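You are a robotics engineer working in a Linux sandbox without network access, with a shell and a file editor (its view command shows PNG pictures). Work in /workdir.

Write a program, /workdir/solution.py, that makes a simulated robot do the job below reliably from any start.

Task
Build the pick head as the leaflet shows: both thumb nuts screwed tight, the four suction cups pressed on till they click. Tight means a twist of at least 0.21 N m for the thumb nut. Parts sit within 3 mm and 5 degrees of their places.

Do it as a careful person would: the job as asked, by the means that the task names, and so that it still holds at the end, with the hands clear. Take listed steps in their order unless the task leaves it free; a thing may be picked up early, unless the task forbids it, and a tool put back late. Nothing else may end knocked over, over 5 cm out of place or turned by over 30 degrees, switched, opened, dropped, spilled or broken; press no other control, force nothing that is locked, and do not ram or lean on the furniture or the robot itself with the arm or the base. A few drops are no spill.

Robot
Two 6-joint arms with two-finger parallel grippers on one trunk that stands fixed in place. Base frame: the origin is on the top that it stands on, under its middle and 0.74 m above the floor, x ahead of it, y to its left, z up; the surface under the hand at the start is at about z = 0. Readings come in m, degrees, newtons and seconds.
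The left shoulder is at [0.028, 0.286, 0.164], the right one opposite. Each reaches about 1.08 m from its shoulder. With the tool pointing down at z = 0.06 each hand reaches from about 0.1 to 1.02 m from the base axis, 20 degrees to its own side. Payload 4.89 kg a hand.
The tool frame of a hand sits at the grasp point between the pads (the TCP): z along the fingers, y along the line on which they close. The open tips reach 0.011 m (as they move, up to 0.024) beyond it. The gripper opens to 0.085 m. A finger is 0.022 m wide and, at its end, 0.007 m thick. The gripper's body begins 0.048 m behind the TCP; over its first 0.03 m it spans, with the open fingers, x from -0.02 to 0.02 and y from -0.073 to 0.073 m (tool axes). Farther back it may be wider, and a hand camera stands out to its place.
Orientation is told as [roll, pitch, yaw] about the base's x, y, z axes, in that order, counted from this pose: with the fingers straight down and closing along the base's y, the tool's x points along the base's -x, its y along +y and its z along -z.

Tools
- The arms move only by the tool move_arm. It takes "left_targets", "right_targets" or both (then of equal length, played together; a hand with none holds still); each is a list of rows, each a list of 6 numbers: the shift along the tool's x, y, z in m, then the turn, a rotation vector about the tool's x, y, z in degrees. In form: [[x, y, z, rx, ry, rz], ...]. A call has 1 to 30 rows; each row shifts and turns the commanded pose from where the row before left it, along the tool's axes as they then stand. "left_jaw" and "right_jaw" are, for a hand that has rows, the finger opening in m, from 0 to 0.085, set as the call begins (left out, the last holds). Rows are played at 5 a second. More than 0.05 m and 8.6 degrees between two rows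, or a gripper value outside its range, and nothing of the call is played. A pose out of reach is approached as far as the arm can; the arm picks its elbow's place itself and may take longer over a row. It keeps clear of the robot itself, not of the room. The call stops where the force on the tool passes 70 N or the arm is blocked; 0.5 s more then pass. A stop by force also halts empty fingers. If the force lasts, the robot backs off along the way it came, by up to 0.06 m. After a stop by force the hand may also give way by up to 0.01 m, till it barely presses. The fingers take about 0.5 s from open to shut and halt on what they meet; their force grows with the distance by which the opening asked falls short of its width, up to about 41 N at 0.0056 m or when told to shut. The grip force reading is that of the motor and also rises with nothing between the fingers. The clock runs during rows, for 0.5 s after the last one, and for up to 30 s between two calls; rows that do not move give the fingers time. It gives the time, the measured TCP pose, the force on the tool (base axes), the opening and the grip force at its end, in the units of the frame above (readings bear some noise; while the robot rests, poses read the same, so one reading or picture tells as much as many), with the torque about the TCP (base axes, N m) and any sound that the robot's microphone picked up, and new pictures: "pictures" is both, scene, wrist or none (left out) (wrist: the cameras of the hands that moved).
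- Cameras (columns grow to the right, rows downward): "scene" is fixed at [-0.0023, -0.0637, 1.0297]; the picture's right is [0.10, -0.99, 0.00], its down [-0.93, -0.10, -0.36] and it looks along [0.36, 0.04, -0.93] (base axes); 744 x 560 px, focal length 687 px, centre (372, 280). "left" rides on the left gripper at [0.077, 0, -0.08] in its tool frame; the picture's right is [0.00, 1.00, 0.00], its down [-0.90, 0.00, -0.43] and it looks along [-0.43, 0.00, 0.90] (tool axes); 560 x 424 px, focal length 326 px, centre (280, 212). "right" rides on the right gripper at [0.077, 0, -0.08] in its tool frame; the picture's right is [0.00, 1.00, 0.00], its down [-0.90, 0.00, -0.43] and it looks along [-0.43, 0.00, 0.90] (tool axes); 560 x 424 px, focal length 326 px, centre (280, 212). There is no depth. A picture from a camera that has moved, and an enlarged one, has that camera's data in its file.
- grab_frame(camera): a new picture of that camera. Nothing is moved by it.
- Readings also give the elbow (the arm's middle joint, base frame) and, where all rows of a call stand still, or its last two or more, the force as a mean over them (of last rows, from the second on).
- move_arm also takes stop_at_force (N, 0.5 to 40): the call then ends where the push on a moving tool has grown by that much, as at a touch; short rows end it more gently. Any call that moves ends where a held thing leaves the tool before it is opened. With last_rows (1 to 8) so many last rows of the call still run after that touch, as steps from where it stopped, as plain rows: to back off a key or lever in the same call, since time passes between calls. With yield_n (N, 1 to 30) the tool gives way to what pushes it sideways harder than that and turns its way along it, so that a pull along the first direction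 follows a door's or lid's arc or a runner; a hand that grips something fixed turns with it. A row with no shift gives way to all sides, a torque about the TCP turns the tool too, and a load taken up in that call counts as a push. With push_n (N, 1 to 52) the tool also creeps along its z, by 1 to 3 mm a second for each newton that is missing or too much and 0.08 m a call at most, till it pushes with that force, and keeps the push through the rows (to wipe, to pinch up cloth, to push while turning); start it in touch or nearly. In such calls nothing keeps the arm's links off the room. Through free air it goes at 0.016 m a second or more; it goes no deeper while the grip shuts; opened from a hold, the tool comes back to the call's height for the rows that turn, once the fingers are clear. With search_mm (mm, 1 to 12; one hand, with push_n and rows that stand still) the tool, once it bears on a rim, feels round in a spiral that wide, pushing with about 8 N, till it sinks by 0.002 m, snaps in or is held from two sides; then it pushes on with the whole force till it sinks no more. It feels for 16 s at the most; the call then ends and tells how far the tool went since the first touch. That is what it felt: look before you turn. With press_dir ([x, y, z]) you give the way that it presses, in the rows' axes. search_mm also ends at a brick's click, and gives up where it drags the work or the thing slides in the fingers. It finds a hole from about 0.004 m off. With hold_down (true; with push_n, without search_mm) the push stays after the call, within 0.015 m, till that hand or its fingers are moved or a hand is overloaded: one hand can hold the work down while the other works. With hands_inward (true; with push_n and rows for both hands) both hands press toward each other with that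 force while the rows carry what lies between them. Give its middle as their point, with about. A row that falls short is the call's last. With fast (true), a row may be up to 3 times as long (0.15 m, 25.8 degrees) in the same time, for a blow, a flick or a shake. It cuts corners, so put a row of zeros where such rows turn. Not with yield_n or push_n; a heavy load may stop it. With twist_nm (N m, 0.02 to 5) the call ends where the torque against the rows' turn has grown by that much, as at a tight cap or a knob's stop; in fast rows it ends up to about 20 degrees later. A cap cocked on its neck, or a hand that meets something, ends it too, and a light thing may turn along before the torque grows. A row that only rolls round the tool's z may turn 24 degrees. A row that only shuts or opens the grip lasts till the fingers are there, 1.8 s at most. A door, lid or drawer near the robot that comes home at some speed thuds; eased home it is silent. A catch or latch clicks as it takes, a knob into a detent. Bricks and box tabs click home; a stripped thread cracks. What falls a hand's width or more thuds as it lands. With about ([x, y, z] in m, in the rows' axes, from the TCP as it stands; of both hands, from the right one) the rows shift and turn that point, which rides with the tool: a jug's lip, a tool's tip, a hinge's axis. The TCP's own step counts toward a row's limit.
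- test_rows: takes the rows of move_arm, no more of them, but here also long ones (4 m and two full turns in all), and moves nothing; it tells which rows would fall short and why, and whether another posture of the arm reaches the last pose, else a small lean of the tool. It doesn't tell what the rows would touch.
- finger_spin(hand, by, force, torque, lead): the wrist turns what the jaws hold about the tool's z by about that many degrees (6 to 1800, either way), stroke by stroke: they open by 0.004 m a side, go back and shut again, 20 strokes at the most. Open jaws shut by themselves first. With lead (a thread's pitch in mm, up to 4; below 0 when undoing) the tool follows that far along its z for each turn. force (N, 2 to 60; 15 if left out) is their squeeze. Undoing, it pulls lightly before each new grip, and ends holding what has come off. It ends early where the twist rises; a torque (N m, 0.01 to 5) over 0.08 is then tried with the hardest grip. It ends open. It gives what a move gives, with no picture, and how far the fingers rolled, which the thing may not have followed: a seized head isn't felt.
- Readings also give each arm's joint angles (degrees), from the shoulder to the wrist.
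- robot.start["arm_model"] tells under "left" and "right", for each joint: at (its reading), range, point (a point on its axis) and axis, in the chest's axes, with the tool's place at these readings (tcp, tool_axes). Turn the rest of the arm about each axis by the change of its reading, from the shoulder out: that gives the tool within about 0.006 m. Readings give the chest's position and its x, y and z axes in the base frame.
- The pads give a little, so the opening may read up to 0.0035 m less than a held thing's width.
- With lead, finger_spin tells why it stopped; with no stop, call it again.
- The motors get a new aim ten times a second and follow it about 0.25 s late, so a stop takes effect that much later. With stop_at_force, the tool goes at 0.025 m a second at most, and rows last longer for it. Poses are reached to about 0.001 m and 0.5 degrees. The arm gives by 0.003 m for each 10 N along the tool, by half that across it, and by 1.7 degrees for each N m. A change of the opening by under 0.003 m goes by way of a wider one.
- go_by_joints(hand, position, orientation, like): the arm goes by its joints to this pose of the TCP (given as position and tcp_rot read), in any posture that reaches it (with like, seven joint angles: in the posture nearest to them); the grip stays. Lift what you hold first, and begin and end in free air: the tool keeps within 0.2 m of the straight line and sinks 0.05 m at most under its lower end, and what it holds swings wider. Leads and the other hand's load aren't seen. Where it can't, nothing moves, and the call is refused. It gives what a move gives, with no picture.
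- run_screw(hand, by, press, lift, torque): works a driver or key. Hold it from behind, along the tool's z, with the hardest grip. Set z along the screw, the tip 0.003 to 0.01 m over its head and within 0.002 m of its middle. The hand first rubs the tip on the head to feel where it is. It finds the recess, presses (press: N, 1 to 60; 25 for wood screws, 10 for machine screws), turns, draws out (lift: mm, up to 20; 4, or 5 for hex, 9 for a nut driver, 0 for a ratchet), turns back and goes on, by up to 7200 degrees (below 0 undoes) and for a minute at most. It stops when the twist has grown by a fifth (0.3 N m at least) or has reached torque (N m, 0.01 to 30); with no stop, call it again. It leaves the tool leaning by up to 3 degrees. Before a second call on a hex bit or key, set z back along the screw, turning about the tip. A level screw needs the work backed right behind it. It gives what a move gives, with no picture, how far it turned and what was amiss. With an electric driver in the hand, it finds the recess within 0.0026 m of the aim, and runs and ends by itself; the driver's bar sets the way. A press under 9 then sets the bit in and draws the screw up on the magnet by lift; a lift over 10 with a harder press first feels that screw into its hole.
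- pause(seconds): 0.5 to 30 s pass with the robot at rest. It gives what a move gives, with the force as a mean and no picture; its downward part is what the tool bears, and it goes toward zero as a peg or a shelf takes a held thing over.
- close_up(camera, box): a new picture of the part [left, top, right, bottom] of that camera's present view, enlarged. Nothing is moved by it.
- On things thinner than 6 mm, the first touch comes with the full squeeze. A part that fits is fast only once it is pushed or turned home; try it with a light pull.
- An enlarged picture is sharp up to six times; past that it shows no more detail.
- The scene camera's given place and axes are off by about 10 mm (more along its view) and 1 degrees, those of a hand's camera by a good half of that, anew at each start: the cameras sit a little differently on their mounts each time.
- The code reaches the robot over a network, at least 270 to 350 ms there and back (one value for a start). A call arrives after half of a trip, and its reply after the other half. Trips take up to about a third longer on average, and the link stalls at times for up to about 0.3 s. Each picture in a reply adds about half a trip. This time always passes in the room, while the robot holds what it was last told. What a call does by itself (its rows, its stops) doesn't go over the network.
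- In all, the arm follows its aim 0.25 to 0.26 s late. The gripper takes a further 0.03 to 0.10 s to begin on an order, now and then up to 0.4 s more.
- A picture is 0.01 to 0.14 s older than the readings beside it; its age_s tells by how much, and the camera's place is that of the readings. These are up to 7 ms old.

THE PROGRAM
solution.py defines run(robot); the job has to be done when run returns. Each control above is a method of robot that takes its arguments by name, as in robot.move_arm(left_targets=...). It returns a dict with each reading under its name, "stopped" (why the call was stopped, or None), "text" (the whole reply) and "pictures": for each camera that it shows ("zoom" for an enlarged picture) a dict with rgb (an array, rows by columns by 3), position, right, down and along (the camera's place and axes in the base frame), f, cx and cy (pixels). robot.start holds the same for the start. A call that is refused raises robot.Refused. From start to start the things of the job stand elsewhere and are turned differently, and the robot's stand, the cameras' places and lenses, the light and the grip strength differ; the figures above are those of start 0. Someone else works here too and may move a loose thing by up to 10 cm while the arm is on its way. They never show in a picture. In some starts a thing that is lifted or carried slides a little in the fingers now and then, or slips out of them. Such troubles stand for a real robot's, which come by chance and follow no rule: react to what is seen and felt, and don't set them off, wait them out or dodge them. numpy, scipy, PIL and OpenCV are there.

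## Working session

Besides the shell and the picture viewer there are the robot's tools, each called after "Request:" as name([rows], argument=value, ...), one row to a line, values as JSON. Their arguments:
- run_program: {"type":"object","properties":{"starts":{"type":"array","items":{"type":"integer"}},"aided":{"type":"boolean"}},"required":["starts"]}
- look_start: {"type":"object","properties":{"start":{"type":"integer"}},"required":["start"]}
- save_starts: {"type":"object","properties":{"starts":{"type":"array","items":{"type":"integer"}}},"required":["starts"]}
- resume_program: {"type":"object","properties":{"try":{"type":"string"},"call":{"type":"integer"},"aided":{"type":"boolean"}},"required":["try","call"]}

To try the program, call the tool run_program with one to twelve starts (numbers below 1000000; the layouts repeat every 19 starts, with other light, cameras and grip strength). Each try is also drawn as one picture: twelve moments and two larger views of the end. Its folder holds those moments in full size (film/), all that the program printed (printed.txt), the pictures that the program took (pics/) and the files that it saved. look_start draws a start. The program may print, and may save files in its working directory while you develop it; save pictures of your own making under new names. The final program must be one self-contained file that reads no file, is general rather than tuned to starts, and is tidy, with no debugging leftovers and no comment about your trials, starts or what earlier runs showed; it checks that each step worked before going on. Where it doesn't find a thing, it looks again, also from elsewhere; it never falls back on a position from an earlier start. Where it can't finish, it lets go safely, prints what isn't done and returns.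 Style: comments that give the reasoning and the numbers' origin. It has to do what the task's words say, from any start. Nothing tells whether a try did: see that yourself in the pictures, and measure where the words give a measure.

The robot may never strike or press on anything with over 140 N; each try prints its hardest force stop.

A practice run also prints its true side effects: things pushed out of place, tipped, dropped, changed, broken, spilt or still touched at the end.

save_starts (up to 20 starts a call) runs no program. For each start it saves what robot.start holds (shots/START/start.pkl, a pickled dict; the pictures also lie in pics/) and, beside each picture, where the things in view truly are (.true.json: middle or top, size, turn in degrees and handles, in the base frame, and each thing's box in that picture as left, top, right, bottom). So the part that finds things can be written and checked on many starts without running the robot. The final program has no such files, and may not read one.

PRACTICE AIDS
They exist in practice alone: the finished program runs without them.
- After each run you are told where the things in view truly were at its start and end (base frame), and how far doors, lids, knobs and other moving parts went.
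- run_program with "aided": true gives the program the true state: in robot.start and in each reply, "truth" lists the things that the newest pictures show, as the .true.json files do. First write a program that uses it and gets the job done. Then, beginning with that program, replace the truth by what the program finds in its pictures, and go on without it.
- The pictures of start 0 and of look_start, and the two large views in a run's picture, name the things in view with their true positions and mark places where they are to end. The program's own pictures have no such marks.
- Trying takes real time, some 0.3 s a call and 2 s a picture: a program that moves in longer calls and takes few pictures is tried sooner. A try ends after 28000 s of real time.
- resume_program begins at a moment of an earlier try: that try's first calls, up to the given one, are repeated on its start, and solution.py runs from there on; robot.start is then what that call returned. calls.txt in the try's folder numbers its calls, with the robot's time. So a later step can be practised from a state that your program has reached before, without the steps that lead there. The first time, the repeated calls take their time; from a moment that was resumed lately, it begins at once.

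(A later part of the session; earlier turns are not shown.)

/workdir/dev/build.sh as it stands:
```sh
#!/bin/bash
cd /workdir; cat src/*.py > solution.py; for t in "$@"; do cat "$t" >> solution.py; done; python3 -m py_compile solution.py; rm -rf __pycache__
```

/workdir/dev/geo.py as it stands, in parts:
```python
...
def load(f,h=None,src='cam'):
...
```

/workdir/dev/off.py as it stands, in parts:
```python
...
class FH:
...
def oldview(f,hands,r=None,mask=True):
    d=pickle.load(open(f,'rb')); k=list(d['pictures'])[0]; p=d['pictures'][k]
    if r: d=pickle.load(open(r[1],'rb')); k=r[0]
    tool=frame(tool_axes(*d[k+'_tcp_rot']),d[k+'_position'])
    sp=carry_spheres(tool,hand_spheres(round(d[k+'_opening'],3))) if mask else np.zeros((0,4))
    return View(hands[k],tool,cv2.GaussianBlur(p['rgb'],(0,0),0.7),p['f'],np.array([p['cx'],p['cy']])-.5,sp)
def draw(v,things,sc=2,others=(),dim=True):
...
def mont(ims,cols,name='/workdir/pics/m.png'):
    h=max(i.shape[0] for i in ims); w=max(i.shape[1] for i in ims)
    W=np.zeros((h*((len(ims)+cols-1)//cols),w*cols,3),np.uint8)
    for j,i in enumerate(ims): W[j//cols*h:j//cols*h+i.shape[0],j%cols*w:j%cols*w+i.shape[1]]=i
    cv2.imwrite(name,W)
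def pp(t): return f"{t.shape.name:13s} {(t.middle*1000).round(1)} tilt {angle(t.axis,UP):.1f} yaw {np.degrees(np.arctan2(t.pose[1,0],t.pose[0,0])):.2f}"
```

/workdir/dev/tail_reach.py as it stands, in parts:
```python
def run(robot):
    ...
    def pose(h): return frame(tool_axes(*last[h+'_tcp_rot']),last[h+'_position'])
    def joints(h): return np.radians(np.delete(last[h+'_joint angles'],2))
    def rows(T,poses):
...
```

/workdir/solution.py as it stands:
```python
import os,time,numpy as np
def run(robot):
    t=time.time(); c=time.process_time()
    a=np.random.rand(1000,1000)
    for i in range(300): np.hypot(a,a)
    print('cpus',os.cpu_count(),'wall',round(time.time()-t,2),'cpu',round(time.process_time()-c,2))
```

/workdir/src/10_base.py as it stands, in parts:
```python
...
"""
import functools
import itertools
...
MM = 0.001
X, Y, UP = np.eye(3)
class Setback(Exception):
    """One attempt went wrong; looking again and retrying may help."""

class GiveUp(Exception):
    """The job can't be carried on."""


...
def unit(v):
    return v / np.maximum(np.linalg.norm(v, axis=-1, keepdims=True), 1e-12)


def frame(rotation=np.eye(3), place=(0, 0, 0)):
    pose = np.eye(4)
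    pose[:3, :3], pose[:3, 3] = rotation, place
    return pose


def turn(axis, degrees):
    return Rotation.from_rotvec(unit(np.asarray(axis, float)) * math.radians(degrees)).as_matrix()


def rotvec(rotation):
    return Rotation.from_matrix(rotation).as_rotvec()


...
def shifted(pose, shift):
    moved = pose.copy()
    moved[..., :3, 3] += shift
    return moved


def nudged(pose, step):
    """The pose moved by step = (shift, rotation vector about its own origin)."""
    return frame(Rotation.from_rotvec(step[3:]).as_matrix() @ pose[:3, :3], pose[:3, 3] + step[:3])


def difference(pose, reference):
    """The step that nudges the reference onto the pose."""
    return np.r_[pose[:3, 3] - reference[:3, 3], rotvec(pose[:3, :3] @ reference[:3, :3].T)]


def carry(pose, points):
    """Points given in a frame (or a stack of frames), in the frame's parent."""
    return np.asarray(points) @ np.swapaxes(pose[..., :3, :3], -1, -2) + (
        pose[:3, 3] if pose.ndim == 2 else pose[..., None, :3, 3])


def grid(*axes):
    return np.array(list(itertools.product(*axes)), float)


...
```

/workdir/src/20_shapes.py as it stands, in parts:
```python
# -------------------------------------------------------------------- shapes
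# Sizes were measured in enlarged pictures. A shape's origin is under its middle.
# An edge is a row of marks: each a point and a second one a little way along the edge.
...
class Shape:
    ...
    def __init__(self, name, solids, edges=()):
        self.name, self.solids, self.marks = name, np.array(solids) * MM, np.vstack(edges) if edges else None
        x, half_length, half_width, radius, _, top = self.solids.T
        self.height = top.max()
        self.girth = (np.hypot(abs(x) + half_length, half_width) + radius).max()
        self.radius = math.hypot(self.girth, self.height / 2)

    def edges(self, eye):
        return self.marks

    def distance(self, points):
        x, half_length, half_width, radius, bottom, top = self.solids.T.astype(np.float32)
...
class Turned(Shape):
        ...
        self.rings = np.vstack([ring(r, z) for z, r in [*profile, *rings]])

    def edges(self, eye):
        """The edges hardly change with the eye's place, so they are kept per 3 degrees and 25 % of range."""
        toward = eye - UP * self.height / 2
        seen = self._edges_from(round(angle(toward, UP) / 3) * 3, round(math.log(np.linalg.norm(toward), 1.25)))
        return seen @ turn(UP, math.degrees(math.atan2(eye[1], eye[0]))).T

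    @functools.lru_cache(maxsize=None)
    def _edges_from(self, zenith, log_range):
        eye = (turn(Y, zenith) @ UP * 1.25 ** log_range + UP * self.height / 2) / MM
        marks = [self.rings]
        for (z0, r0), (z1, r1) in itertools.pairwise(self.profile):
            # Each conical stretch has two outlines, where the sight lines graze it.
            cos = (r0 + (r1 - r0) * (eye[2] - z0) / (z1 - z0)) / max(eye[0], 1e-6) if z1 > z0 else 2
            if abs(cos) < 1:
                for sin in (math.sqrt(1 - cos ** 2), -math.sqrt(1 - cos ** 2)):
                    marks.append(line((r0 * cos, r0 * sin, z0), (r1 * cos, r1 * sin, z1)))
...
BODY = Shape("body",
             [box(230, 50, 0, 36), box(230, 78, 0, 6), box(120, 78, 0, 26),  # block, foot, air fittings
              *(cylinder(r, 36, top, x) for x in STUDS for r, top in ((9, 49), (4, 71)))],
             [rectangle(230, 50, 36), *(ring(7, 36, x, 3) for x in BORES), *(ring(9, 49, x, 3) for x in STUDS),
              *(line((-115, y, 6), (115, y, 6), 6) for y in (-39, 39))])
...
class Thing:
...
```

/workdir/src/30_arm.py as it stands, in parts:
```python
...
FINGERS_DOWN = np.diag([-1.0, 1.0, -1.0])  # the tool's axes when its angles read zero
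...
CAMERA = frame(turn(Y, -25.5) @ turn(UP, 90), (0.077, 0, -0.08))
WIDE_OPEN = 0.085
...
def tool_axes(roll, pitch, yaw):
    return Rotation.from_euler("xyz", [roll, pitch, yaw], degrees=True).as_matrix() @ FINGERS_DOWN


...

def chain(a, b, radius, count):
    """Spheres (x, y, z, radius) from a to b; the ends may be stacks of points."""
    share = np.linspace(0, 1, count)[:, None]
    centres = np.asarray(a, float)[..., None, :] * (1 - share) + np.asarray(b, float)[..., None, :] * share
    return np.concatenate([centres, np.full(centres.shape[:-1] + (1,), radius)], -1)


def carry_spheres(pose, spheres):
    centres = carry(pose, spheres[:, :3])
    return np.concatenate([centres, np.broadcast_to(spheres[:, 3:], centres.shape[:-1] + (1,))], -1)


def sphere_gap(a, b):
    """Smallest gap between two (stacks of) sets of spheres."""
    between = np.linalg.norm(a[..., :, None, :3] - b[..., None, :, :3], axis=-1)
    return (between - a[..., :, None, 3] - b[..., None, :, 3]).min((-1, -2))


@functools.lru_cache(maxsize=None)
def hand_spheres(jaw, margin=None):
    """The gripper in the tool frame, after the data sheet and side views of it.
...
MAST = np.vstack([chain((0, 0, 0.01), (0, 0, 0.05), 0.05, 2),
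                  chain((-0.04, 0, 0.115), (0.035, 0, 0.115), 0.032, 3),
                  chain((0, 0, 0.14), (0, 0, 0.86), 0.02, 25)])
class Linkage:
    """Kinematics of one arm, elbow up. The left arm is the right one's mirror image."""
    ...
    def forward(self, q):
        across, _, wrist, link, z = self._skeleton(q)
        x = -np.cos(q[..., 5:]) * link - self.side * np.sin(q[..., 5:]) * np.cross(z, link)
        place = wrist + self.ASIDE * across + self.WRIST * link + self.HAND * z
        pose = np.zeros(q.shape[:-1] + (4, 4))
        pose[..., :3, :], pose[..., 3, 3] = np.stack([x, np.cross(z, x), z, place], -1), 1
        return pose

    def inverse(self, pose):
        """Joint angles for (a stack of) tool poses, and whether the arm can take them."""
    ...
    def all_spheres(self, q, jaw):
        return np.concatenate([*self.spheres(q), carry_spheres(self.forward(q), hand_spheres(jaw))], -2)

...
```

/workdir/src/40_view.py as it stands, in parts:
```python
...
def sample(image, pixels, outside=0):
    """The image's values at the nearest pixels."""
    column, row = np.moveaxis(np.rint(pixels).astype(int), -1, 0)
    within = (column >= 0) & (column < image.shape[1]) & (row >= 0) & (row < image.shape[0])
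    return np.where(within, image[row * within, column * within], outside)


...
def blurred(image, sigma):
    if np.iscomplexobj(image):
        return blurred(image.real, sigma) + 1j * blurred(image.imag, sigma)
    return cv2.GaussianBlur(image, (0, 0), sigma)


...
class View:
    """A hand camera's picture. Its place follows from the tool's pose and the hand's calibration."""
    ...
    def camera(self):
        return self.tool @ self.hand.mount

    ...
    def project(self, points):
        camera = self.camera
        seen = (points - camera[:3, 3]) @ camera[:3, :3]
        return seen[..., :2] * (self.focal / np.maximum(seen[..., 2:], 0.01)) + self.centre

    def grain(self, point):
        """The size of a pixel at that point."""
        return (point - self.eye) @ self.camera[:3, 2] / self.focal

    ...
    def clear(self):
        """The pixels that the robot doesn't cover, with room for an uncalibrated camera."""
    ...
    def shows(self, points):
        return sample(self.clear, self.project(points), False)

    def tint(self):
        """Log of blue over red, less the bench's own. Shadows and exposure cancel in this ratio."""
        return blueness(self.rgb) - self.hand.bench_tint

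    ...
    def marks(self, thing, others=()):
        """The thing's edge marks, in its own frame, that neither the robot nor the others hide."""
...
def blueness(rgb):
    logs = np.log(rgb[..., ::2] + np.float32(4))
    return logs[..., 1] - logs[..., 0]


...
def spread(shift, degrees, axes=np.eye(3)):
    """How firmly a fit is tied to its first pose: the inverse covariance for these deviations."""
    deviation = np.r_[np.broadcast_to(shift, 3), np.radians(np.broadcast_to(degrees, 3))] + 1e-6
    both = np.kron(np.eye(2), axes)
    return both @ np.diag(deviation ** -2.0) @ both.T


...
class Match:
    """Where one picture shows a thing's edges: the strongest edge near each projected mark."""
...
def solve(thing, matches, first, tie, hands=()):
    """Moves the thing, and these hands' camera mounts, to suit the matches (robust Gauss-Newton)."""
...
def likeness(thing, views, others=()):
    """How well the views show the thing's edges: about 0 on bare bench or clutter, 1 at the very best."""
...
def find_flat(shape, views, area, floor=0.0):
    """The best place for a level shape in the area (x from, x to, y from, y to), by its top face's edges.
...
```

View /workdir/pics/m.png

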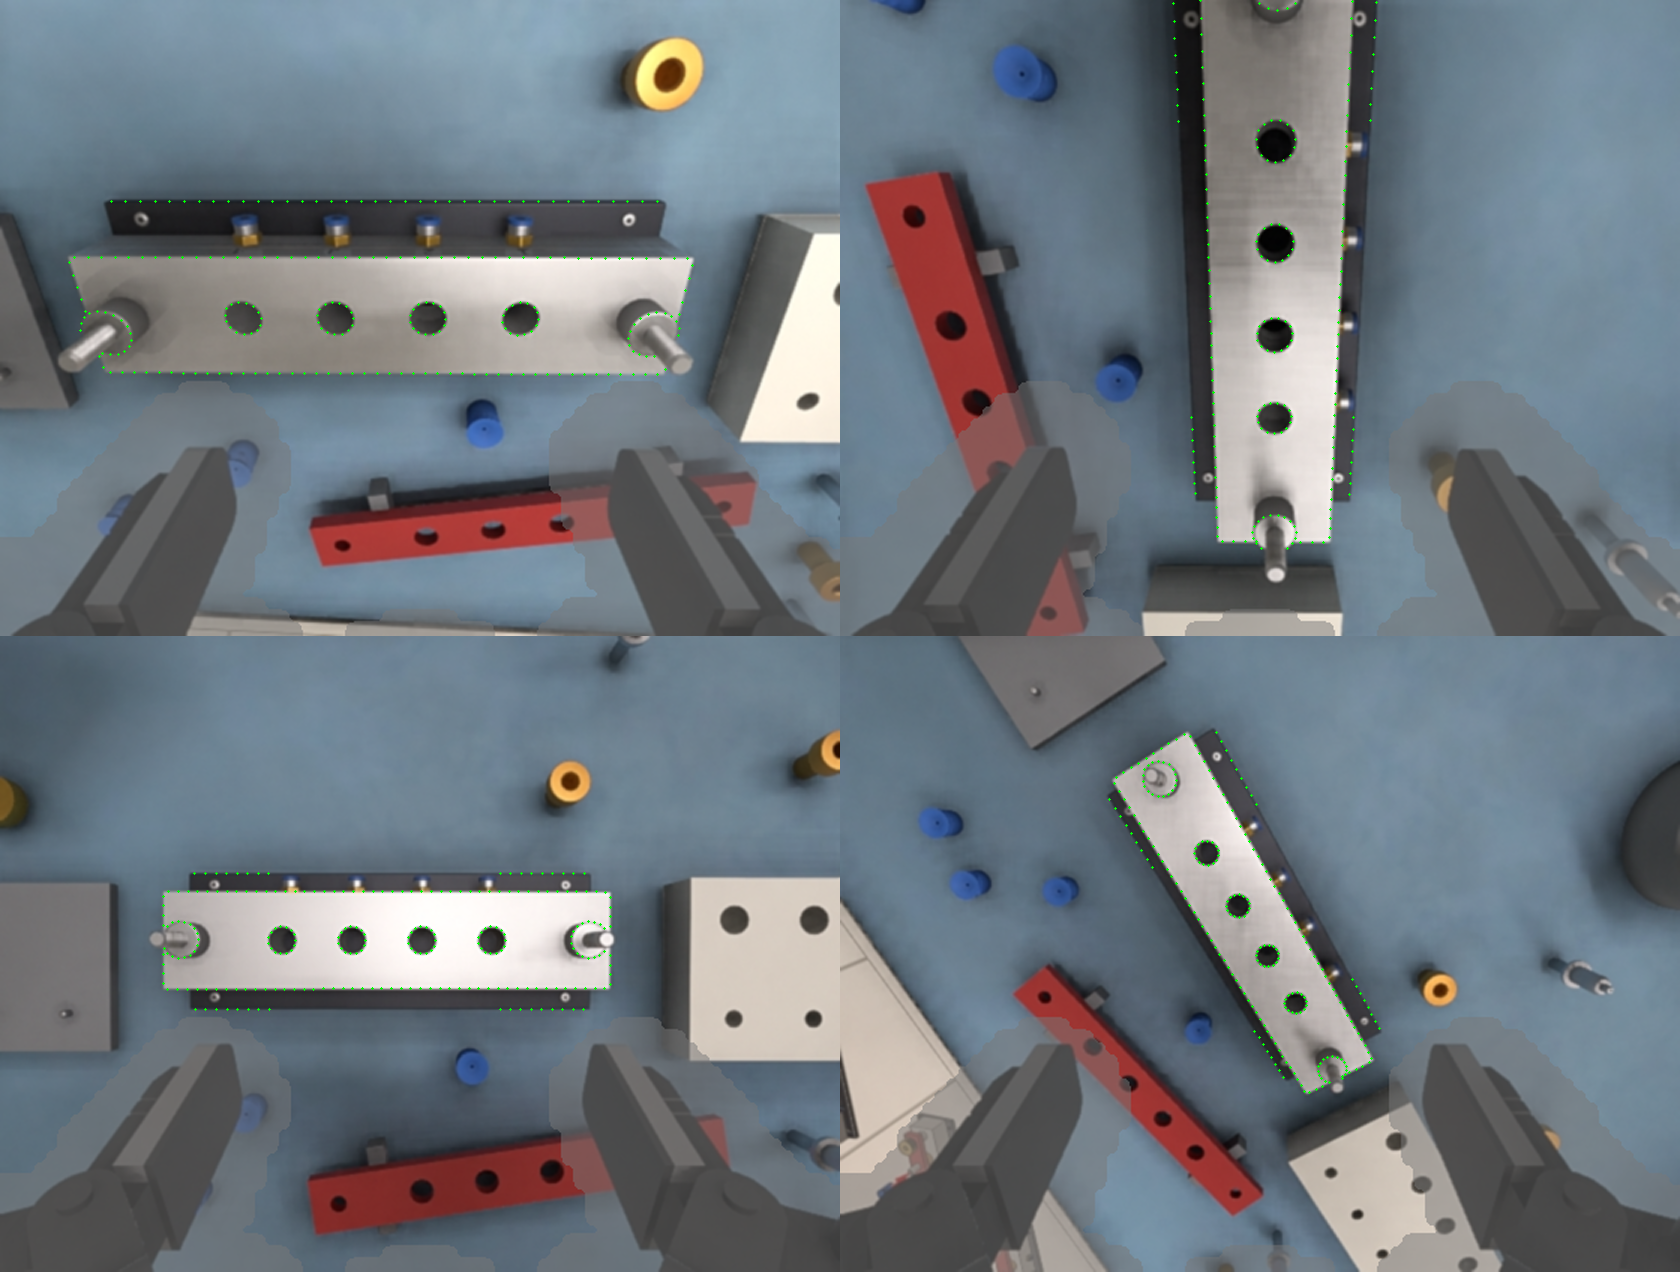

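```bash
cd /workdir && cat > src/50_bench.py <<'E'
# ------------------------------------------------------------------ the bench

class Ground:
    """A height map of whatever stands about besides the known things: leaflets, walls, others' work.

    It starts out full and is carved away: a point is free if some view saw bare bench behind it.
    """

    CELL, CORNER, SIZE = 0.004, np.array([-0.12, -1.0]), (230, 475)
    # The second last level lies just above the leaflets; the last one stands for walls.
    LEVELS = np.array([6, 12, 20, 30, 42, 56, 75, 100, 130, 165, 200, 240, 280, 9999]) * MM

    def __init__(self):
        self.points = np.moveaxis(np.indices(self.SIZE), 0, -1) * self.CELL + self.CORNER
        x, y = np.moveaxis(self.points, -1, 0)
        self.height = np.where((x < 0.56) & (abs(y) < 0.5), *self.LEVELS[-2:])  # no wall comes nearer the robot
        self.measure()

    def carve(self, views, known):
        for view in views:
            bare = cv2.morphologyEx(np.uint8(abs(view.tint()) < 0.15), cv2.MORPH_OPEN, np.ones((3, 3)))
            cover = view.cover(known, 0.002)  # a known thing hides only what is lower than itself
            floor = np.where(view.clear, np.where(np.isnan(cover), np.where(bare, 0, np.inf), cover), np.inf)
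            for level in self.LEVELS[:-1]:
                cells = np.nonzero(self.height > level)
                points = np.c_[self.points[cells], np.full(len(cells[0]), level)]
                free = sample(floor, view.project(points), np.inf) <= level
                self.height[cells[0][free], cells[1][free]] = level
        self.erase(known)

    def erase(self, known):
        own = np.zeros(self.SIZE, np.uint8)
        for thing in known:
            for solid in thing.corners(0.005):
                cells = np.rint((solid[:, :2] - self.CORNER) / self.CELL).astype(np.int32)
                cv2.fillConvexPoly(own, cv2.convexHull(cells[:, ::-1].copy()), 1)
        self.height[own > 0] = 0
        self.measure()

    def measure(self):
        """For each level, how far aside the nearest cell lies that is higher."""
        self.aside = np.dstack([cv2.distanceTransform(np.uint8(self.height <= level), cv2.DIST_L2, 5)
                                for level in self.LEVELS[:-1]]).clip(0.5, 100)
        self.aside = (self.aside - 0.5) * np.float32(self.CELL)

    def distance(self, points):
        cell = np.clip(np.rint((points[..., :2] - self.CORNER) / self.CELL).astype(int), 0, np.subtract(self.SIZE, 1))
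        above = np.maximum(points[..., 2:] - self.LEVELS[1:], 0)
        return np.minimum(np.sqrt((self.aside[cell[..., 0], cell[..., 1]] ** 2 + above ** 2).min(-1)), points[..., 2])


class Bench:
    """All that is known about the workplace."""

    def __init__(self):
        self.ground = Ground()
        self.body = None
        self.fixtures = []  # rack, peg board and plate rest
        self.loose = []  # the job's parts that lie about
        self.fitted = []  # the parts on the body, posed in its frame

    def assembly(self):
        if self.body is None:
            return []
        return [self.body, *(Thing(part.shape, self.body.pose @ part.pose) for part in self.fitted)]

    def things(self, but=None):
        return [thing for thing in self.assembly() + self.fixtures + self.loose if thing is not but]

    def gap(self, spheres, but=None):
        """The least gap between (each of a stack of) sets of spheres and all that is on the bench."""
        centres, radii = spheres[..., :3], spheres[..., 3]
        gaps = self.ground.distance(centres) - radii
        for thing in self.things(but):
            near = ((centres - thing.middle) ** 2).sum(-1) < (radii + thing.shape.radius + 0.03) ** 2
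            if near.any():
                gaps[near] = np.minimum(gaps[near], thing.distance(centres[near]) - radii[near])
        return gaps.min(-1)
E
cat > src/60_hand.py <<'E'
# -------------------------------------------------------------------- moving

# Folded up high, with the shoulder swung back so that the other hand can reach in under it.
PARKED = np.radians([35, -5, 40, 35, 90, 0])
SELF_GAP = 0.035  # the arm's controller balks at some postures with less room than this
ROW_SHIFT, ROW_TURN = 0.045, math.radians(7.8)  # a little under the limits for one row


def straight(start, goal, stride=ROW_SHIFT):
    step = difference(goal, start)
    count = math.ceil(max(np.linalg.norm(step[:3]) / stride, np.linalg.norm(step[3:]) / ROW_TURN, 1))
    return [nudged(start, step * (i + 1) / count) for i in range(count)]


class Hand:
    """One arm with its gripper and camera. While it works, the other one is parked."""

    def __init__(self, name, robot, readings, bench):
        self.name, self.robot, self.readings, self.bench = name, robot, readings, bench
        self.linkage = Linkage(name, robot.start)
        self.parked_spheres = self.linkage.all_spheres(PARKED, WIDE_OPEN)
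        self.other = None
        self.mount, self.bench_tint = CAMERA, 0.0
        self.aim, self.aim_age = self.pose, 1
        self.jaw = WIDE_OPEN
        self.load = None  # the held part, posed in the tool frame

    def reading(self, name):
        return self.readings[f"{self.name}_{name}"]

    @property
    def pose(self):
        return frame(tool_axes(*self.reading("tcp_rot")), self.reading("position"))

    @property
    def joints(self):
        return np.radians(np.delete(self.reading("joint angles"), 2))

    @property
    def opening(self):
        return self.reading("opening")

    @property
    def is_parked(self):
        return abs(self.joints - PARKED).max() < 0.05

    def spheres(self):
        return self.linkage.all_spheres(self.joints, round(self.opening, 3))

    def heed(self, reply, aim=None):
        """Takes in a reply. Rows count from the commanded pose, which can't be read; as each move
        ends about 0.5 mm off at random, it is estimated by a running mean."""
        self.readings.update(reply)
        self.aim_age = 0 if aim is None else self.aim_age + 1
        if aim is None:
            self.aim = self.pose
        else:
            self.aim = nudged(aim, difference(self.pose, aim) / min(self.aim_age, 3))
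        return reply

    def play(self, poses, jaw=None, rest=0, **options):
        """Runs through the poses and stays for some rows; the reply's "stopped" tells if it didn't."""
        steps = [np.linalg.inv(before) @ after for before, after in itertools.pairwise([self.aim, *poses])]
        rows = [np.r_[step[:3, 3], np.degrees(rotvec(step[:3, :3]))].tolist() for step in steps] + [[0] * 6] * rest
        if jaw is not None:
            self.jaw = options[f"{self.name}_jaw"] = float(min(jaw, WIDE_OPEN))
        for first in range(0, len(rows), 30):
            reply = self.robot.move_arm(**{f"{self.name}_targets": rows[first:first + 30]}, **options)
            if "out of reach" in reply["text"]:
                raise OutOfReach(self.heed(reply) and f"the {self.name} arm fell short")
            if reply["stopped"] or "push_n" in options:
                return self.heed(reply)
        return self.heed(reply, poses[-1] if len(poses) else self.aim)

    def move(self, goal, jaw=None, rest=0):
        """In a straight line, through what should be free air."""
        if self.play(straight(self.aim, goal), jaw, rest)["stopped"]:
            raise Setback(f"the {self.name} hand met something")

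    def rise(self, height):
        self.move(shifted(self.aim, height * UP))

    def feel(self, goal, force):
        """Creeps toward the goal; tells whether it touched something on the way."""
        return bool(self.play(straight(self.aim, goal, 0.004), stop_at_force=force)["stopped"])

    def set_jaw(self, jaw):
        self.play([], jaw, rest=1)

    def gaps(self, q, jaw):
        """For a stack of postures: the room to the robot itself, and to all else."""
        root, fore, wrist = self.linkage.spheres(q)
        tool = hand_spheres(round(jaw, 3))
        if self.load is not None:
            tool = np.vstack([tool, carry_spheres(self.load.pose, self.load.shape.spheres)])
        moving = np.concatenate([fore, wrist, carry_spheres(self.linkage.forward(q), tool)], -2)
        to_other = sphere_gap(np.concatenate([root, moving], -2), self.other.parked_spheres)
        return np.minimum(self.linkage.own_gap(q, round(jaw, 3)), to_other), self.bench.gap(moving)

    def rows_between(self, a, b):
        """Postures on the straight way through joint space, each within one row of the last."""
        count = 1
        while True:
            q = np.linspace(a, b, count + 1)
            poses = self.linkage.forward(q)
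            shift = np.linalg.norm(np.diff(poses[:, :3, 3], axis=0), axis=1).max()
            twist = Rotation.from_matrix(poses[1:, :3, :3] @ np.swapaxes(poses[:-1, :3, :3], 1, 2)).magnitude().max()
            excess = max(shift / ROW_SHIFT, twist / ROW_TURN, abs(q[1] - q[0]).max() / 0.3)
            if excess <= 1:
                return q[1:]
            count = math.ceil(count * excess)

    def route(self, goal, jaw):
        """A clear way to the goal posture, or None. Low ways come first: what slips out falls less far."""
        ends = np.array([self.joints, goal])
        own_room, room = self.gaps(ends, jaw)
        own_room, room = min(SELF_GAP, own_room.min() - 0.003), min(0.015, room.min() - 0.002)
        poses = self.linkage.forward(ends)
        in_front = frame(FINGERS_DOWN, (0.36, -0.15 * self.linkage.side, 0))
        for detour, height in itertools.product((False, True), (0, 0.1, 0.14, 0.2, 0.27, 0.34, 0.42)):
            stops = np.array([poses[0], *[in_front] * detour, poses[1]])
            stops[:, 2, 3] = np.maximum(stops[:, 2, 3], height)
            q, able = self.linkage.inverse(stops)
            if detour:
                q[1, 5] = ends[:, 5].mean()
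            if able.all():
                corners = [ends[0], *q, ends[1]]
                legs = [self.rows_between(a, b) for a, b in itertools.pairwise(corners) if abs(a - b).max() > 1e-4]
                path = np.vstack(legs or [ends[1]])
                own_gap, gap = self.gaps(path, jaw)
                if own_gap.min() >= own_room and gap.min() >= room:
                    return path
        return None

    def follow(self, path, jaw=None, rest=0):
        if self.play(self.linkage.forward(path), jaw, rest)["stopped"]:
            raise Setback(f"the {self.name} arm met something on its way")

    def travel(self, goal, jaw=None, rest=0):
        self.other.park()
        q, able = self.linkage.inverse(goal)
        path = self.route(q, max(self.opening, jaw or 0)) if able else None
        if path is None:
            raise OutOfReach(f"there is no clear way for the {self.name} arm")
        self.follow(path, jaw, rest)

    def park(self):
        if not self.is_parked:
            path = self.route(PARKED, self.opening)
            if path is None:
                raise OutOfReach(f"there is no clear way to park the {self.name} arm")
            self.follow(path)

    def effort(self, q):
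        """Roughly the seconds that it takes to get to each posture, parking the other arm included."""
        return (abs(q - self.joints) * [3, 2.5, 2, 1.5, 1.5, 1.5]).max(-1) + 5 * (not self.other.is_parked)

    def picture(self, picture):
        return View(self, self.pose, cv2.GaussianBlur(picture["rgb"], (0, 0), 0.7), picture["f"],
                    np.array([picture["cx"], picture["cy"]]) - 0.5,
                    np.vstack([self.spheres(), self.other.spheres(), MAST]))

    def look(self):
        reply = self.robot.grab_frame(camera=self.name)
        view = self.picture(reply["pictures"][self.name])
        # The bench's blue fills most of a view; its tint differs from camera to camera.
        blues = blueness(view.rgb)[view.clear]
        blues = blues[(blues > 0.15) & (blues < 0.75)]
        if len(blues) > 0.25 * view.clear.size:
            self.bench_tint = float(np.median(blues))
        return view

    def zoom(self, view, point, radius):
        """An enlargement of the present view round a point. Past six times it would gain nothing."""
        size = np.array(view.rgb.shape[1::-1])
        half = size / 2 * np.clip(2 * radius / view.grain(point) / size[1], 1 / 6, 1)
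        middle = np.clip(view.project(point), half, size - half)
        box_ = np.rint(np.r_[middle - half, middle + half]).astype(int).tolist()
        return self.picture(self.robot.close_up(camera=self.name, box=box_)["pictures"]["zoom"])


def look_at(hands, target, distance, slant=25, unlike=(), toward=None):
    """Takes a view of the target from about that distance and slant, with one of the hands.

    It picks the handiest place with a free line of sight, turned away from the views in `unlike`,
    and handy for going on to the posture `toward`.
    """
    options = []
    choices = grid((1, 1.3, 1.7), {slant, 0, 25, 45}, range(0, 360, 15))
    axes = np.array([tool_axes(0, 25.5 - s, yaw) for _, s, yaw in choices])
    eyes = target - distance * choices[:, :1] * (axes @ CAMERA[:3, 2])
    poses = np.array([frame(a, eye - a @ CAMERA[:3, 3]) for a, eye in zip(axes, eyes)])
    drawback = 20 * (choices[:, 0] - 1) + 0.2 * abs(choices[:, 1] - slant)
    for view in unlike:
        apart = Rotation.from_matrix(axes @ view.tool[:3, :3].T).magnitude()
        drawback += 20 * np.maximum(0, 1 - apart / math.radians(90))
    for hand in hands:
        q, able = hand.linkage.inverse(poses)
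        cost = drawback + hand.effort(q) + (0 if toward is None else 2 * abs(q - toward).max(-1))
        options += [(cost[i], hand, q[i], eyes[i]) for i in np.flatnonzero(able)]
    for _, hand, q, eye in sorted(options, key=lambda option: option[0]):
        sight = chain(target + 0.03 * unit(eye - target), eye, 0.0, 24)
        robot = np.vstack([*hand.linkage.spheres(q), hand.other.parked_spheres, MAST])
        own_gap, gap = hand.gaps(q[None], WIDE_OPEN)
        if own_gap[0] < SELF_GAP or gap[0] < 0.02 or sphere_gap(sight, robot) < 0.01:
            continue
        try:
            # A picture is up to 0.14 s old, so the arm must have come to rest well before.
            hand.travel(hand.linkage.forward(q), WIDE_OPEN, rest=2)
        except OutOfReach:
            continue
        return hand.look()
    raise OutOfReach("there is no place to look from")
E
python3 - <<'E'
import re
p='/workdir/src/10_base.py'; s=open(p).read()
s=s.replace('''class GiveUp(Exception):''','''class OutOfReach(Setback):
    """An arm can't get where it was meant to."""


class GiveUp(Exception):''')
s=s.replace('''def grid(*axes):''','''def chain(a, b, radius, count):
    """Spheres (x, y, z, radius) from a to b; the ends may be stacks of points."""
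    share = np.linspace(0, 1, count)[:, None]
    centres = np.asarray(a, float)[..., None, :] * (1 - share) + np.asarray(b, float)[..., None, :] * share
    return np.concatenate([centres, np.full(centres.shape[:-1] + (1,), radius)], -1)


def carry_spheres(pose, spheres):
    centres = carry(pose, spheres[:, :3])
    return np.concatenate([centres, np.broadcast_to(spheres[:, 3:], centres.shape[:-1] + (1,))], -1)


def sphere_gap(a, b):
    """Smallest gap between two (stacks of) sets of spheres."""
    squares = ((a[..., :, None, :3] ** 2).sum(-1) + (b[..., None, :, :3] ** 2).sum(-1)
               - 2 * a[..., :3] @ np.swapaxes(b[..., :3], -1, -2))
    return (np.sqrt(abs(squares)) - a[..., :, None, 3] - b[..., None, :, 3]).min((-1, -2))


def grid(*axes):''')
open(p,'w').write(s)
p='/workdir/src/30_arm.py'; s=open(p).read()
a=s.index('def chain('); b=s.index('@functools.lru_cache(maxsize=None)\ndef hand_spheres')
s=s[:a]+s[b:]
open(p,'w').write(s)
p='/workdir/src/20_shapes.py'; s=open(p).read()
s=s.replace('''        self.radius = math.hypot(self.girth, self.height / 2)
''','''        self.radius = math.hypot(self.girth, self.height / 2)
        # Coarse spheres round the shape, for when it is carried.
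        breadth = (half_width + radius).max()
        end = np.array([half_length.max(), 0, max(self.height / 2 - breadth / 2, 0)])
        self.spheres = chain(UP * self.height / 2 - end, UP * self.height / 2 + end, 1.15 * breadth, 11)
''')
open(p,'w').write(s)
E
cat > src/70_survey.py <<'E'
# ------------------------------------------------------------------ the survey

FAR, NEAR = 0.42, 0.21  # viewing distances: with the fingers above the leaflets, and for exact work
SURE = 0.5  # the likeness from which a shape counts as found


class Lookout:
    """Finds things with the hand cameras and keeps the bench's record true."""

    def __init__(self, hands, bench):
        self.hands, self.bench = hands, bench

    def area(self):
        """Where the job's things may be: in front of the robot, on both sides of the body."""
        y = self.bench.body.middle[1]
        return 0.0, 0.6, y - 0.47, y + 0.47

    def find_body(self, view, area):
        body = fit(find_flat(BODY, [view], area), [view], spread(0.01, (1, 1, 5)))  # the camera may be uncalibrated
        return body if likeness(body, [view]) > SURE else None

    def calibrate(self):
        """Finds the body, and from views all round it where each camera sits on its hand."""
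        for x, y in itertools.product((0.3, 0.4, 0.2), (-0.1, -0.35, 0.15, 0.4)):
            with contextlib.suppress(Setback):
                view = look_at(self.hands, np.array([x, y, 0]), FAR, slant=0)
                sighting = self.find_body(view, (0.05, 0.6, y - 0.3, y + 0.3))
                if sighting:
                    break
        else:
            raise GiveUp("the body is nowhere to be seen")
        (x, y, _), heading = sighting.middle, unit(sighting.pose[:3, 0] * [1, 1, 0])
        body = self.bench.body = Thing(BODY, frame(np.c_[heading, np.cross(UP, heading), UP], (x, y, 0)))
        views, matches = [], []
        for hand in (view.hand, view.hand.other):
            own = []
            # Near and far views tell a turned camera from a shifted one; turning the hand tells
            # a shifted camera from a shifted body.
            for distance in (FAR, FAR, NEAR, NEAR, NEAR, FAR):
                view = look_at([hand], body.middle, distance, unlike=own[-2:])
                sighting = self.find_body(view, (x - 0.15, x + 0.15, y - 0.15, y + 0.15))
                if sighting:
                    if sighting.pose[:3, 0] @ heading < 0:
                        sighting.pose = sighting.pose @ frame(turn(UP, 180))
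                    own.append(view)
                    matches.append(Match(view, sighting, view.marks(sighting, [sighting]), 2))
                    solve(body, matches, body.pose, STANDING, self.hands)
                if len(own) == 2:
                    self.bench.ground.carve(own, [body])
                if len(own) == 4:
                    break
            else:
                raise GiveUp(f"the {hand.name} camera can't be calibrated")
            views += own
        for _ in range(2):
            matches = [Match(view, body, view.marks(body, [body]), 2) for view in views]
            solve(body, matches, body.pose, STANDING, self.hands)
        return views

    def sweep(self, area, views=()):
        """Yields new views until each spot in the area has been seen twice, or can't be seen."""
        x, y = np.meshgrid(np.arange(*area[:2], 0.02), np.arange(*area[2:], 0.02))
        spots, views = np.dstack([x, y, 0 * x]), list(views)
        wanted = np.full(x.shape, 2.0)
        for foot, radius in [(hand.linkage.base, 0.1) for hand in self.hands] + [((0, 0), 0.08)]:
            wanted[np.hypot(x - foot[0], y - foot[1]) < radius] = 0
        for view in views:
            wanted -= view.shows(spots) & (view.grain(spots) < 1.5 * MM)
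        while (ndimage.uniform_filter(wanted.clip(0, 1), 3) > 0.6).any():
            at = min(self.hands, key=lambda hand: hand.is_parked).pose[:3, 3]
            urge = blurred(wanted.clip(0), 4) * (wanted > 0) / (0.1 + np.hypot(x - at[0], y - at[1]) ** 2)
            target = spots[np.unravel_index(urge.argmax(), x.shape)]
            wanted -= np.linalg.norm(spots - target, axis=-1) < 0.05
            tried = [view for view in views if math.dist(view.eye[:2], target[:2]) < 0.08]
            with contextlib.suppress(OutOfReach):
                views.append(look_at(self.hands, target, FAR, slant=0, unlike=tried))
                wanted -= views[-1].shows(spots) & (views[-1].grain(spots) < 1.5 * MM)
                self.bench.ground.carve(views[-1:], self.bench.things())
                yield views[-1]
E
sed -i 's/^import functools/import contextlib\nimport functools/' src/10_base.py
cat > dev/tail_survey.py <<'E'


def run(robot):
    import pickle,time
    t0=time.time()
    bench, readings = Bench(), dict(robot.start)
    hands=[Hand(n,robot,readings,bench) for n in('left','right')]
    hands[0].other,hands[1].other=hands[1],hands[0]
    truth={}
    grab=robot.grab_frame
    class R:
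        Refused=robot.Refused
        def __getattr__(s,k): return getattr(robot,k)
        def grab_frame(s,**k):
            r=grab(**k)
            tr=r.get('truth',[])
            for t in (tr['things'] if isinstance(tr,dict) else tr): truth[(t['name'],tuple(np.round(t['centre'],2)))]=t
            return r
    for h in hands: h.robot=R()
    for h in hands: h.rise(0.09)
    for h in hands: h.follow(h.rows_between(h.joints,PARKED))
    L=Lookout(hands,bench)
    views=L.calibrate()
    t1=readings['time_s']
    views+=list(L.sweep(L.area(),views))
    print(len(views),'views',t1,readings['time_s'],'real',round(time.time()-t0),'cpu',round(time.process_time()))
    pickle.dump(dict(views=[(v.hand.name,v.tool,v.rgb,v.focal,v.centre,v.robot) for v in views],mount={h.name:h.mount for h in hands},tint={h.name:h.bench_tint for h in hands},body=bench.body.pose,truth=list(truth.values()),start={k:v for k,v in robot.start.items() if k!='pictures'}),open('survey.pkl','wb'))
E
dev/build.sh dev/tail_survey.py; cat > dev/t8.py <<'E'
from off import *
st=pickle.load(open('/workdir/shots/0/start.pkl','rb'))
L={h:Linkage(h,st) for h in('left','right')}
a,b=[l.all_spheres(PARKED,0.085) for l in L.values()]
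print(sphere_gap(a,b),L['left'].own_gap(PARKED,0.085),L['right'].forward(PARKED),b[:,1].min(),(b[:,1]-b[:,3]).min(),(b[:,0]-b[:,3]).min())
for i in range(19):
    st=pickle.load(open(f'/workdir/shots/{i}/start.pkl','rb'))
    q={h:L[h].inverse(shifted(frame(FINGERS_DOWN,st[h+'_position']),0.09*UP))[0] for h in L}
    Q={h:np.linspace(q[h],PARKED,30) for h in L}
    sp={h:L[h].all_spheres(Q[h],.085) for h in L}
    print(i,sphere_gap(sp['left'],sp['right'][0]).min().round(3),sphere_gap(sp['right'],sp['left'][-1]).min().round(3),[L[h].own_gap(Q[h],.085).min().round(3) for h in L], [(sp[h][:,:,0]+sp[h][:,:,3]).max(1)[[0]].round(2)-(sp[h][:,:,0]+sp[h][:,:,3]).max().round(2) for h in L])
E
cd dev; OMP_NUM_THREADS=1 python3 t8.py
```

```text
0.1633898924107462 0.09018128584569686 [[-0.8192 -0.5736 -0.      0.219 ]
 [-0.5736  0.8192  0.     -0.145 ]
 [ 0.      0.     -1.      0.6663]
 [ 0.      0.      0.      1.    ]] -0.43531188983138747 -0.4918 -0.11627883251104651
0 0.273 0.161 [np.float64(0.09), np.float64(0.09)] [array([0.]), array([0.])]
1 0.207 0.147 [np.float64(0.09), np.float64(0.09)] [array([0.]), array([0.])]
2 0.246 0.157 [np.float64(0.09), np.float64(0.09)] [array([0.]), array([0.])]
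3 0.223 0.15 [np.float64(0.09), np.float64(0.09)] [array([0.]), array([0.])]
4 0.117 0.133 [np.float64(0.09), np.float64(0.09)] [array([0.]), array([0.])]
5 0.122 0.163 [np.float64(0.09), np.float64(0.08)] [array([0.]), array([-0.12])]
6 0.295 0.163 [np.float64(0.09), np.float64(0.09)] [array([0.]), array([0.])]
7 0.283 0.154 [np.float64(0.09), np.float64(0.09)] [array([0.]), array([0.])]
8 0.306 0.159 [np.float64(0.09), np.float64(0.09)] [array([0.]), array([0.])]
9 0.272 0.163 [np.float64(0.09), np.float64(0.086)] [array([0.]), array([-0.16])]
10 0.216 0.15 [np.float64(0.09), np.float64(0.09)] [array([0.]), array([0.])]
11 0.288 0.154 [np.float64(0.09), np.float64(0.09)] [array([0.]), array([0.])]
12 0.293 0.161 [np.float64(0.09), np.float64(0.09)] [array([0.]), array([0.])]
13 0.165 0.145 [np.float64(0.09), np.float64(0.09)] [array([0.]), array([0.])]
14 0.256 0.159 [np.float64(0.09), np.float64(0.09)] [array([0.]), array([0.])]
15 0.26 0.158 [np.float64(0.09), np.float64(0.09)] [array([0.]), array([0.])]
16 0.158 0.136 [np.float64(0.09), np.float64(0.09)] [array([-0.02]), array([0.])]
17 0.14 0.136 [np.float64(0.09), np.float64(0.09)] [array([-0.01]), array([0.])]
18 0.314 0.163 [np.float64(0.09), np.float64(0.09)] [array([0.]), array([0.])]
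```

Request:
run_program(starts=[18], aided=true)

```text
start 18: the program ran to its end; ended at 139 s after 49 calls; force stops 0; side effects: none; picture: runs/009_start18/film.png
truly, at the start (base frame, m): guide bush middle [0.22, 0.115, 0.014], turned -166.0 degrees; nozzle stem middle [0.341, 0.361, 0.01], turned 34.0 degrees; guide bush middle [0.199, -0.054, 0.014], turned 113.0 degrees; nozzle stem middle [0.13, 0.096, 0.029], turned -105.0 degrees; guide bush middle [0.346, -0.101, 0.014], turned -68.0 degrees; nozzle stem middle [0.38, 0.153, 0.029], turned -78.0 degrees; guide bush middle [0.435, 0.196, 0.014], turned 123.0 degrees; nozzle stem middle [0.15, 0.288, 0.029], turned 53.0 degrees; keeper plate middle [0.434, -0.029, 0.018], turned -104.0 degrees; suction cup middle [0.147, -0.192, 0.009], turned 83.0 degrees; suction cup middle [0.173, -0.429, 0.009], turned -58.0 degrees; suction cup middle [0.157, -0.138, 0.009], turned 21.0 degrees; suction cup middle [0.34, -0.443, 0.009], turned -94.0 degrees; thumb nut middle [0.431, -0.222, 0.007], turned -58.0 degrees; thumb nut middle [0.373, -0.247, 0.007], turned -79.0 degrees; leaflet middle [0.616, -0.036, 0.133], turned -86.0 degrees
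truly, at the end (base frame, m): guide bush middle [0.22, 0.115, 0.014], turned -166.0 degrees; nozzle stem middle [0.341, 0.361, 0.01], turned 34.0 degrees; guide bush middle [0.199, -0.054, 0.014], turned 113.0 degrees; nozzle stem middle [0.13, 0.096, 0.029], turned -105.0 degrees; guide bush middle [0.346, -0.101, 0.014], turned -68.0 degrees; nozzle stem middle [0.38, 0.153, 0.029], turned -78.0 degrees; guide bush middle [0.435, 0.196, 0.014], turned 123.0 degrees; keeper plate middle [0.434, -0.029, 0.018], turned -104.0 degrees; suction cup middle [0.147, -0.192, 0.009], turned 83.0 degrees; suction cup middle [0.157, -0.138, 0.009], turned 21.0 degrees; suction cup middle [0.34, -0.443, 0.009], turned -94.0 degrees; thumb nut middle [0.431, -0.222, 0.007], turned -58.0 degrees; thumb nut middle [0.373, -0.247, 0.007], turned -79.0 degrees; leaflet middle [0.616, -0.036, 0.133], turned -86.0 degrees; peg board middle [0.295, -0.29, 0.008], turned -90.0 degrees; plate rest middle [0.434, -0.029, 0.007], turned -104.0 degrees
18 views 60.9 137.9 real 127 cpu 18
```

```bash
cd /workdir && cat >> dev/off.py <<'E'
def load(n):
    f=sorted(glob.glob(f'/workdir/runs/*_start{n}/survey.pkl'))[-1]; d=pickle.load(open(f,'rb'))
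    H={h:FH(h) for h in('left','right')}
    for h in H: H[h].mount=d['mount'][h]; H[h].bench_tint=d['tint'][h]
    d['V']=[View(H[v[0]],*v[1:]) for v in d['views']]; d['H']=H; d['B']=Thing(BODY,d['body'])
    return d
def heightmap(g,sc=2):
    lv=np.searchsorted(g.LEVELS,g.height-1e-6); im=cv2.applyColorMap((lv*19).astype(np.uint8),cv2.COLORMAP_TURBO); im[g.height==0]=(255,255,255)
    return cv2.resize(im[::-1,::-1],None,fx=sc,fy=sc,interpolation=cv2.INTER_NEAREST)
E
cat > dev/t9.py <<'E'
from off import *
d=load(int(sys.argv[1])); print(pp(d['B']),d['tint'],len(d['truth']))
for v in d['V']: print(v.hand.name,v.eye.round(2),v.camera[:3,2].round(2))
mont([cv2.resize(draw(v,[d['B']],1),None,fx=.6,fy=.6,interpolation=cv2.INTER_AREA) for v in d['V']],5)
E
cd dev; OMP_NUM_THREADS=1 python3 t9.py 18
```

```text
body          [279.8 -45.   35.5] tilt 0.0 yaw 89.93 {'left': 0.37194252014160156, 'right': 0.3884868621826172} 20
right [0.19 0.11 0.41] [ 0.22 -0.35 -0.91]
right [ 0.45 -0.09  0.41] [-0.4   0.1  -0.91]
right [ 0.28 -0.04  0.24] [-0.01 -0.01 -1.  ]
right [ 0.2  -0.03  0.22] [ 0.4  -0.1  -0.91]
left [0.4  0.08 0.41] [-0.3  -0.3  -0.91]
left [ 0.43 -0.13  0.41] [-0.37  0.22 -0.91]
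left [0.22 0.02 0.22] [ 0.29 -0.3  -0.91]
left [ 0.22 -0.11  0.22] [ 0.3   0.3  -0.91]
left [ 0.4  -0.45  0.41] [ 0. -0. -1.]
right [ 0.55 -0.45  0.41] [-0.01 -0.01 -1.  ]
left [0.42 0.18 0.49] [ 0.3   0.3  -0.91]
left [0.54 0.34 0.41] [-0. -0. -1.]
left [0.5  0.39 0.41] [-0.  0. -1.]
right [0.1  0.29 0.41] [ 0.01  0.01 -1.  ]
right [0.11 0.13 0.37] [-0.22  0.35 -0.91]
left [-0.   -0.14  0.41] [-0.  0. -1.]
left [ 0.16 -0.2   0.29] [-0.01 -0.71 -0.71]
left [ 0.56 -0.29  0.41] [ 0.  0. -1.]
```

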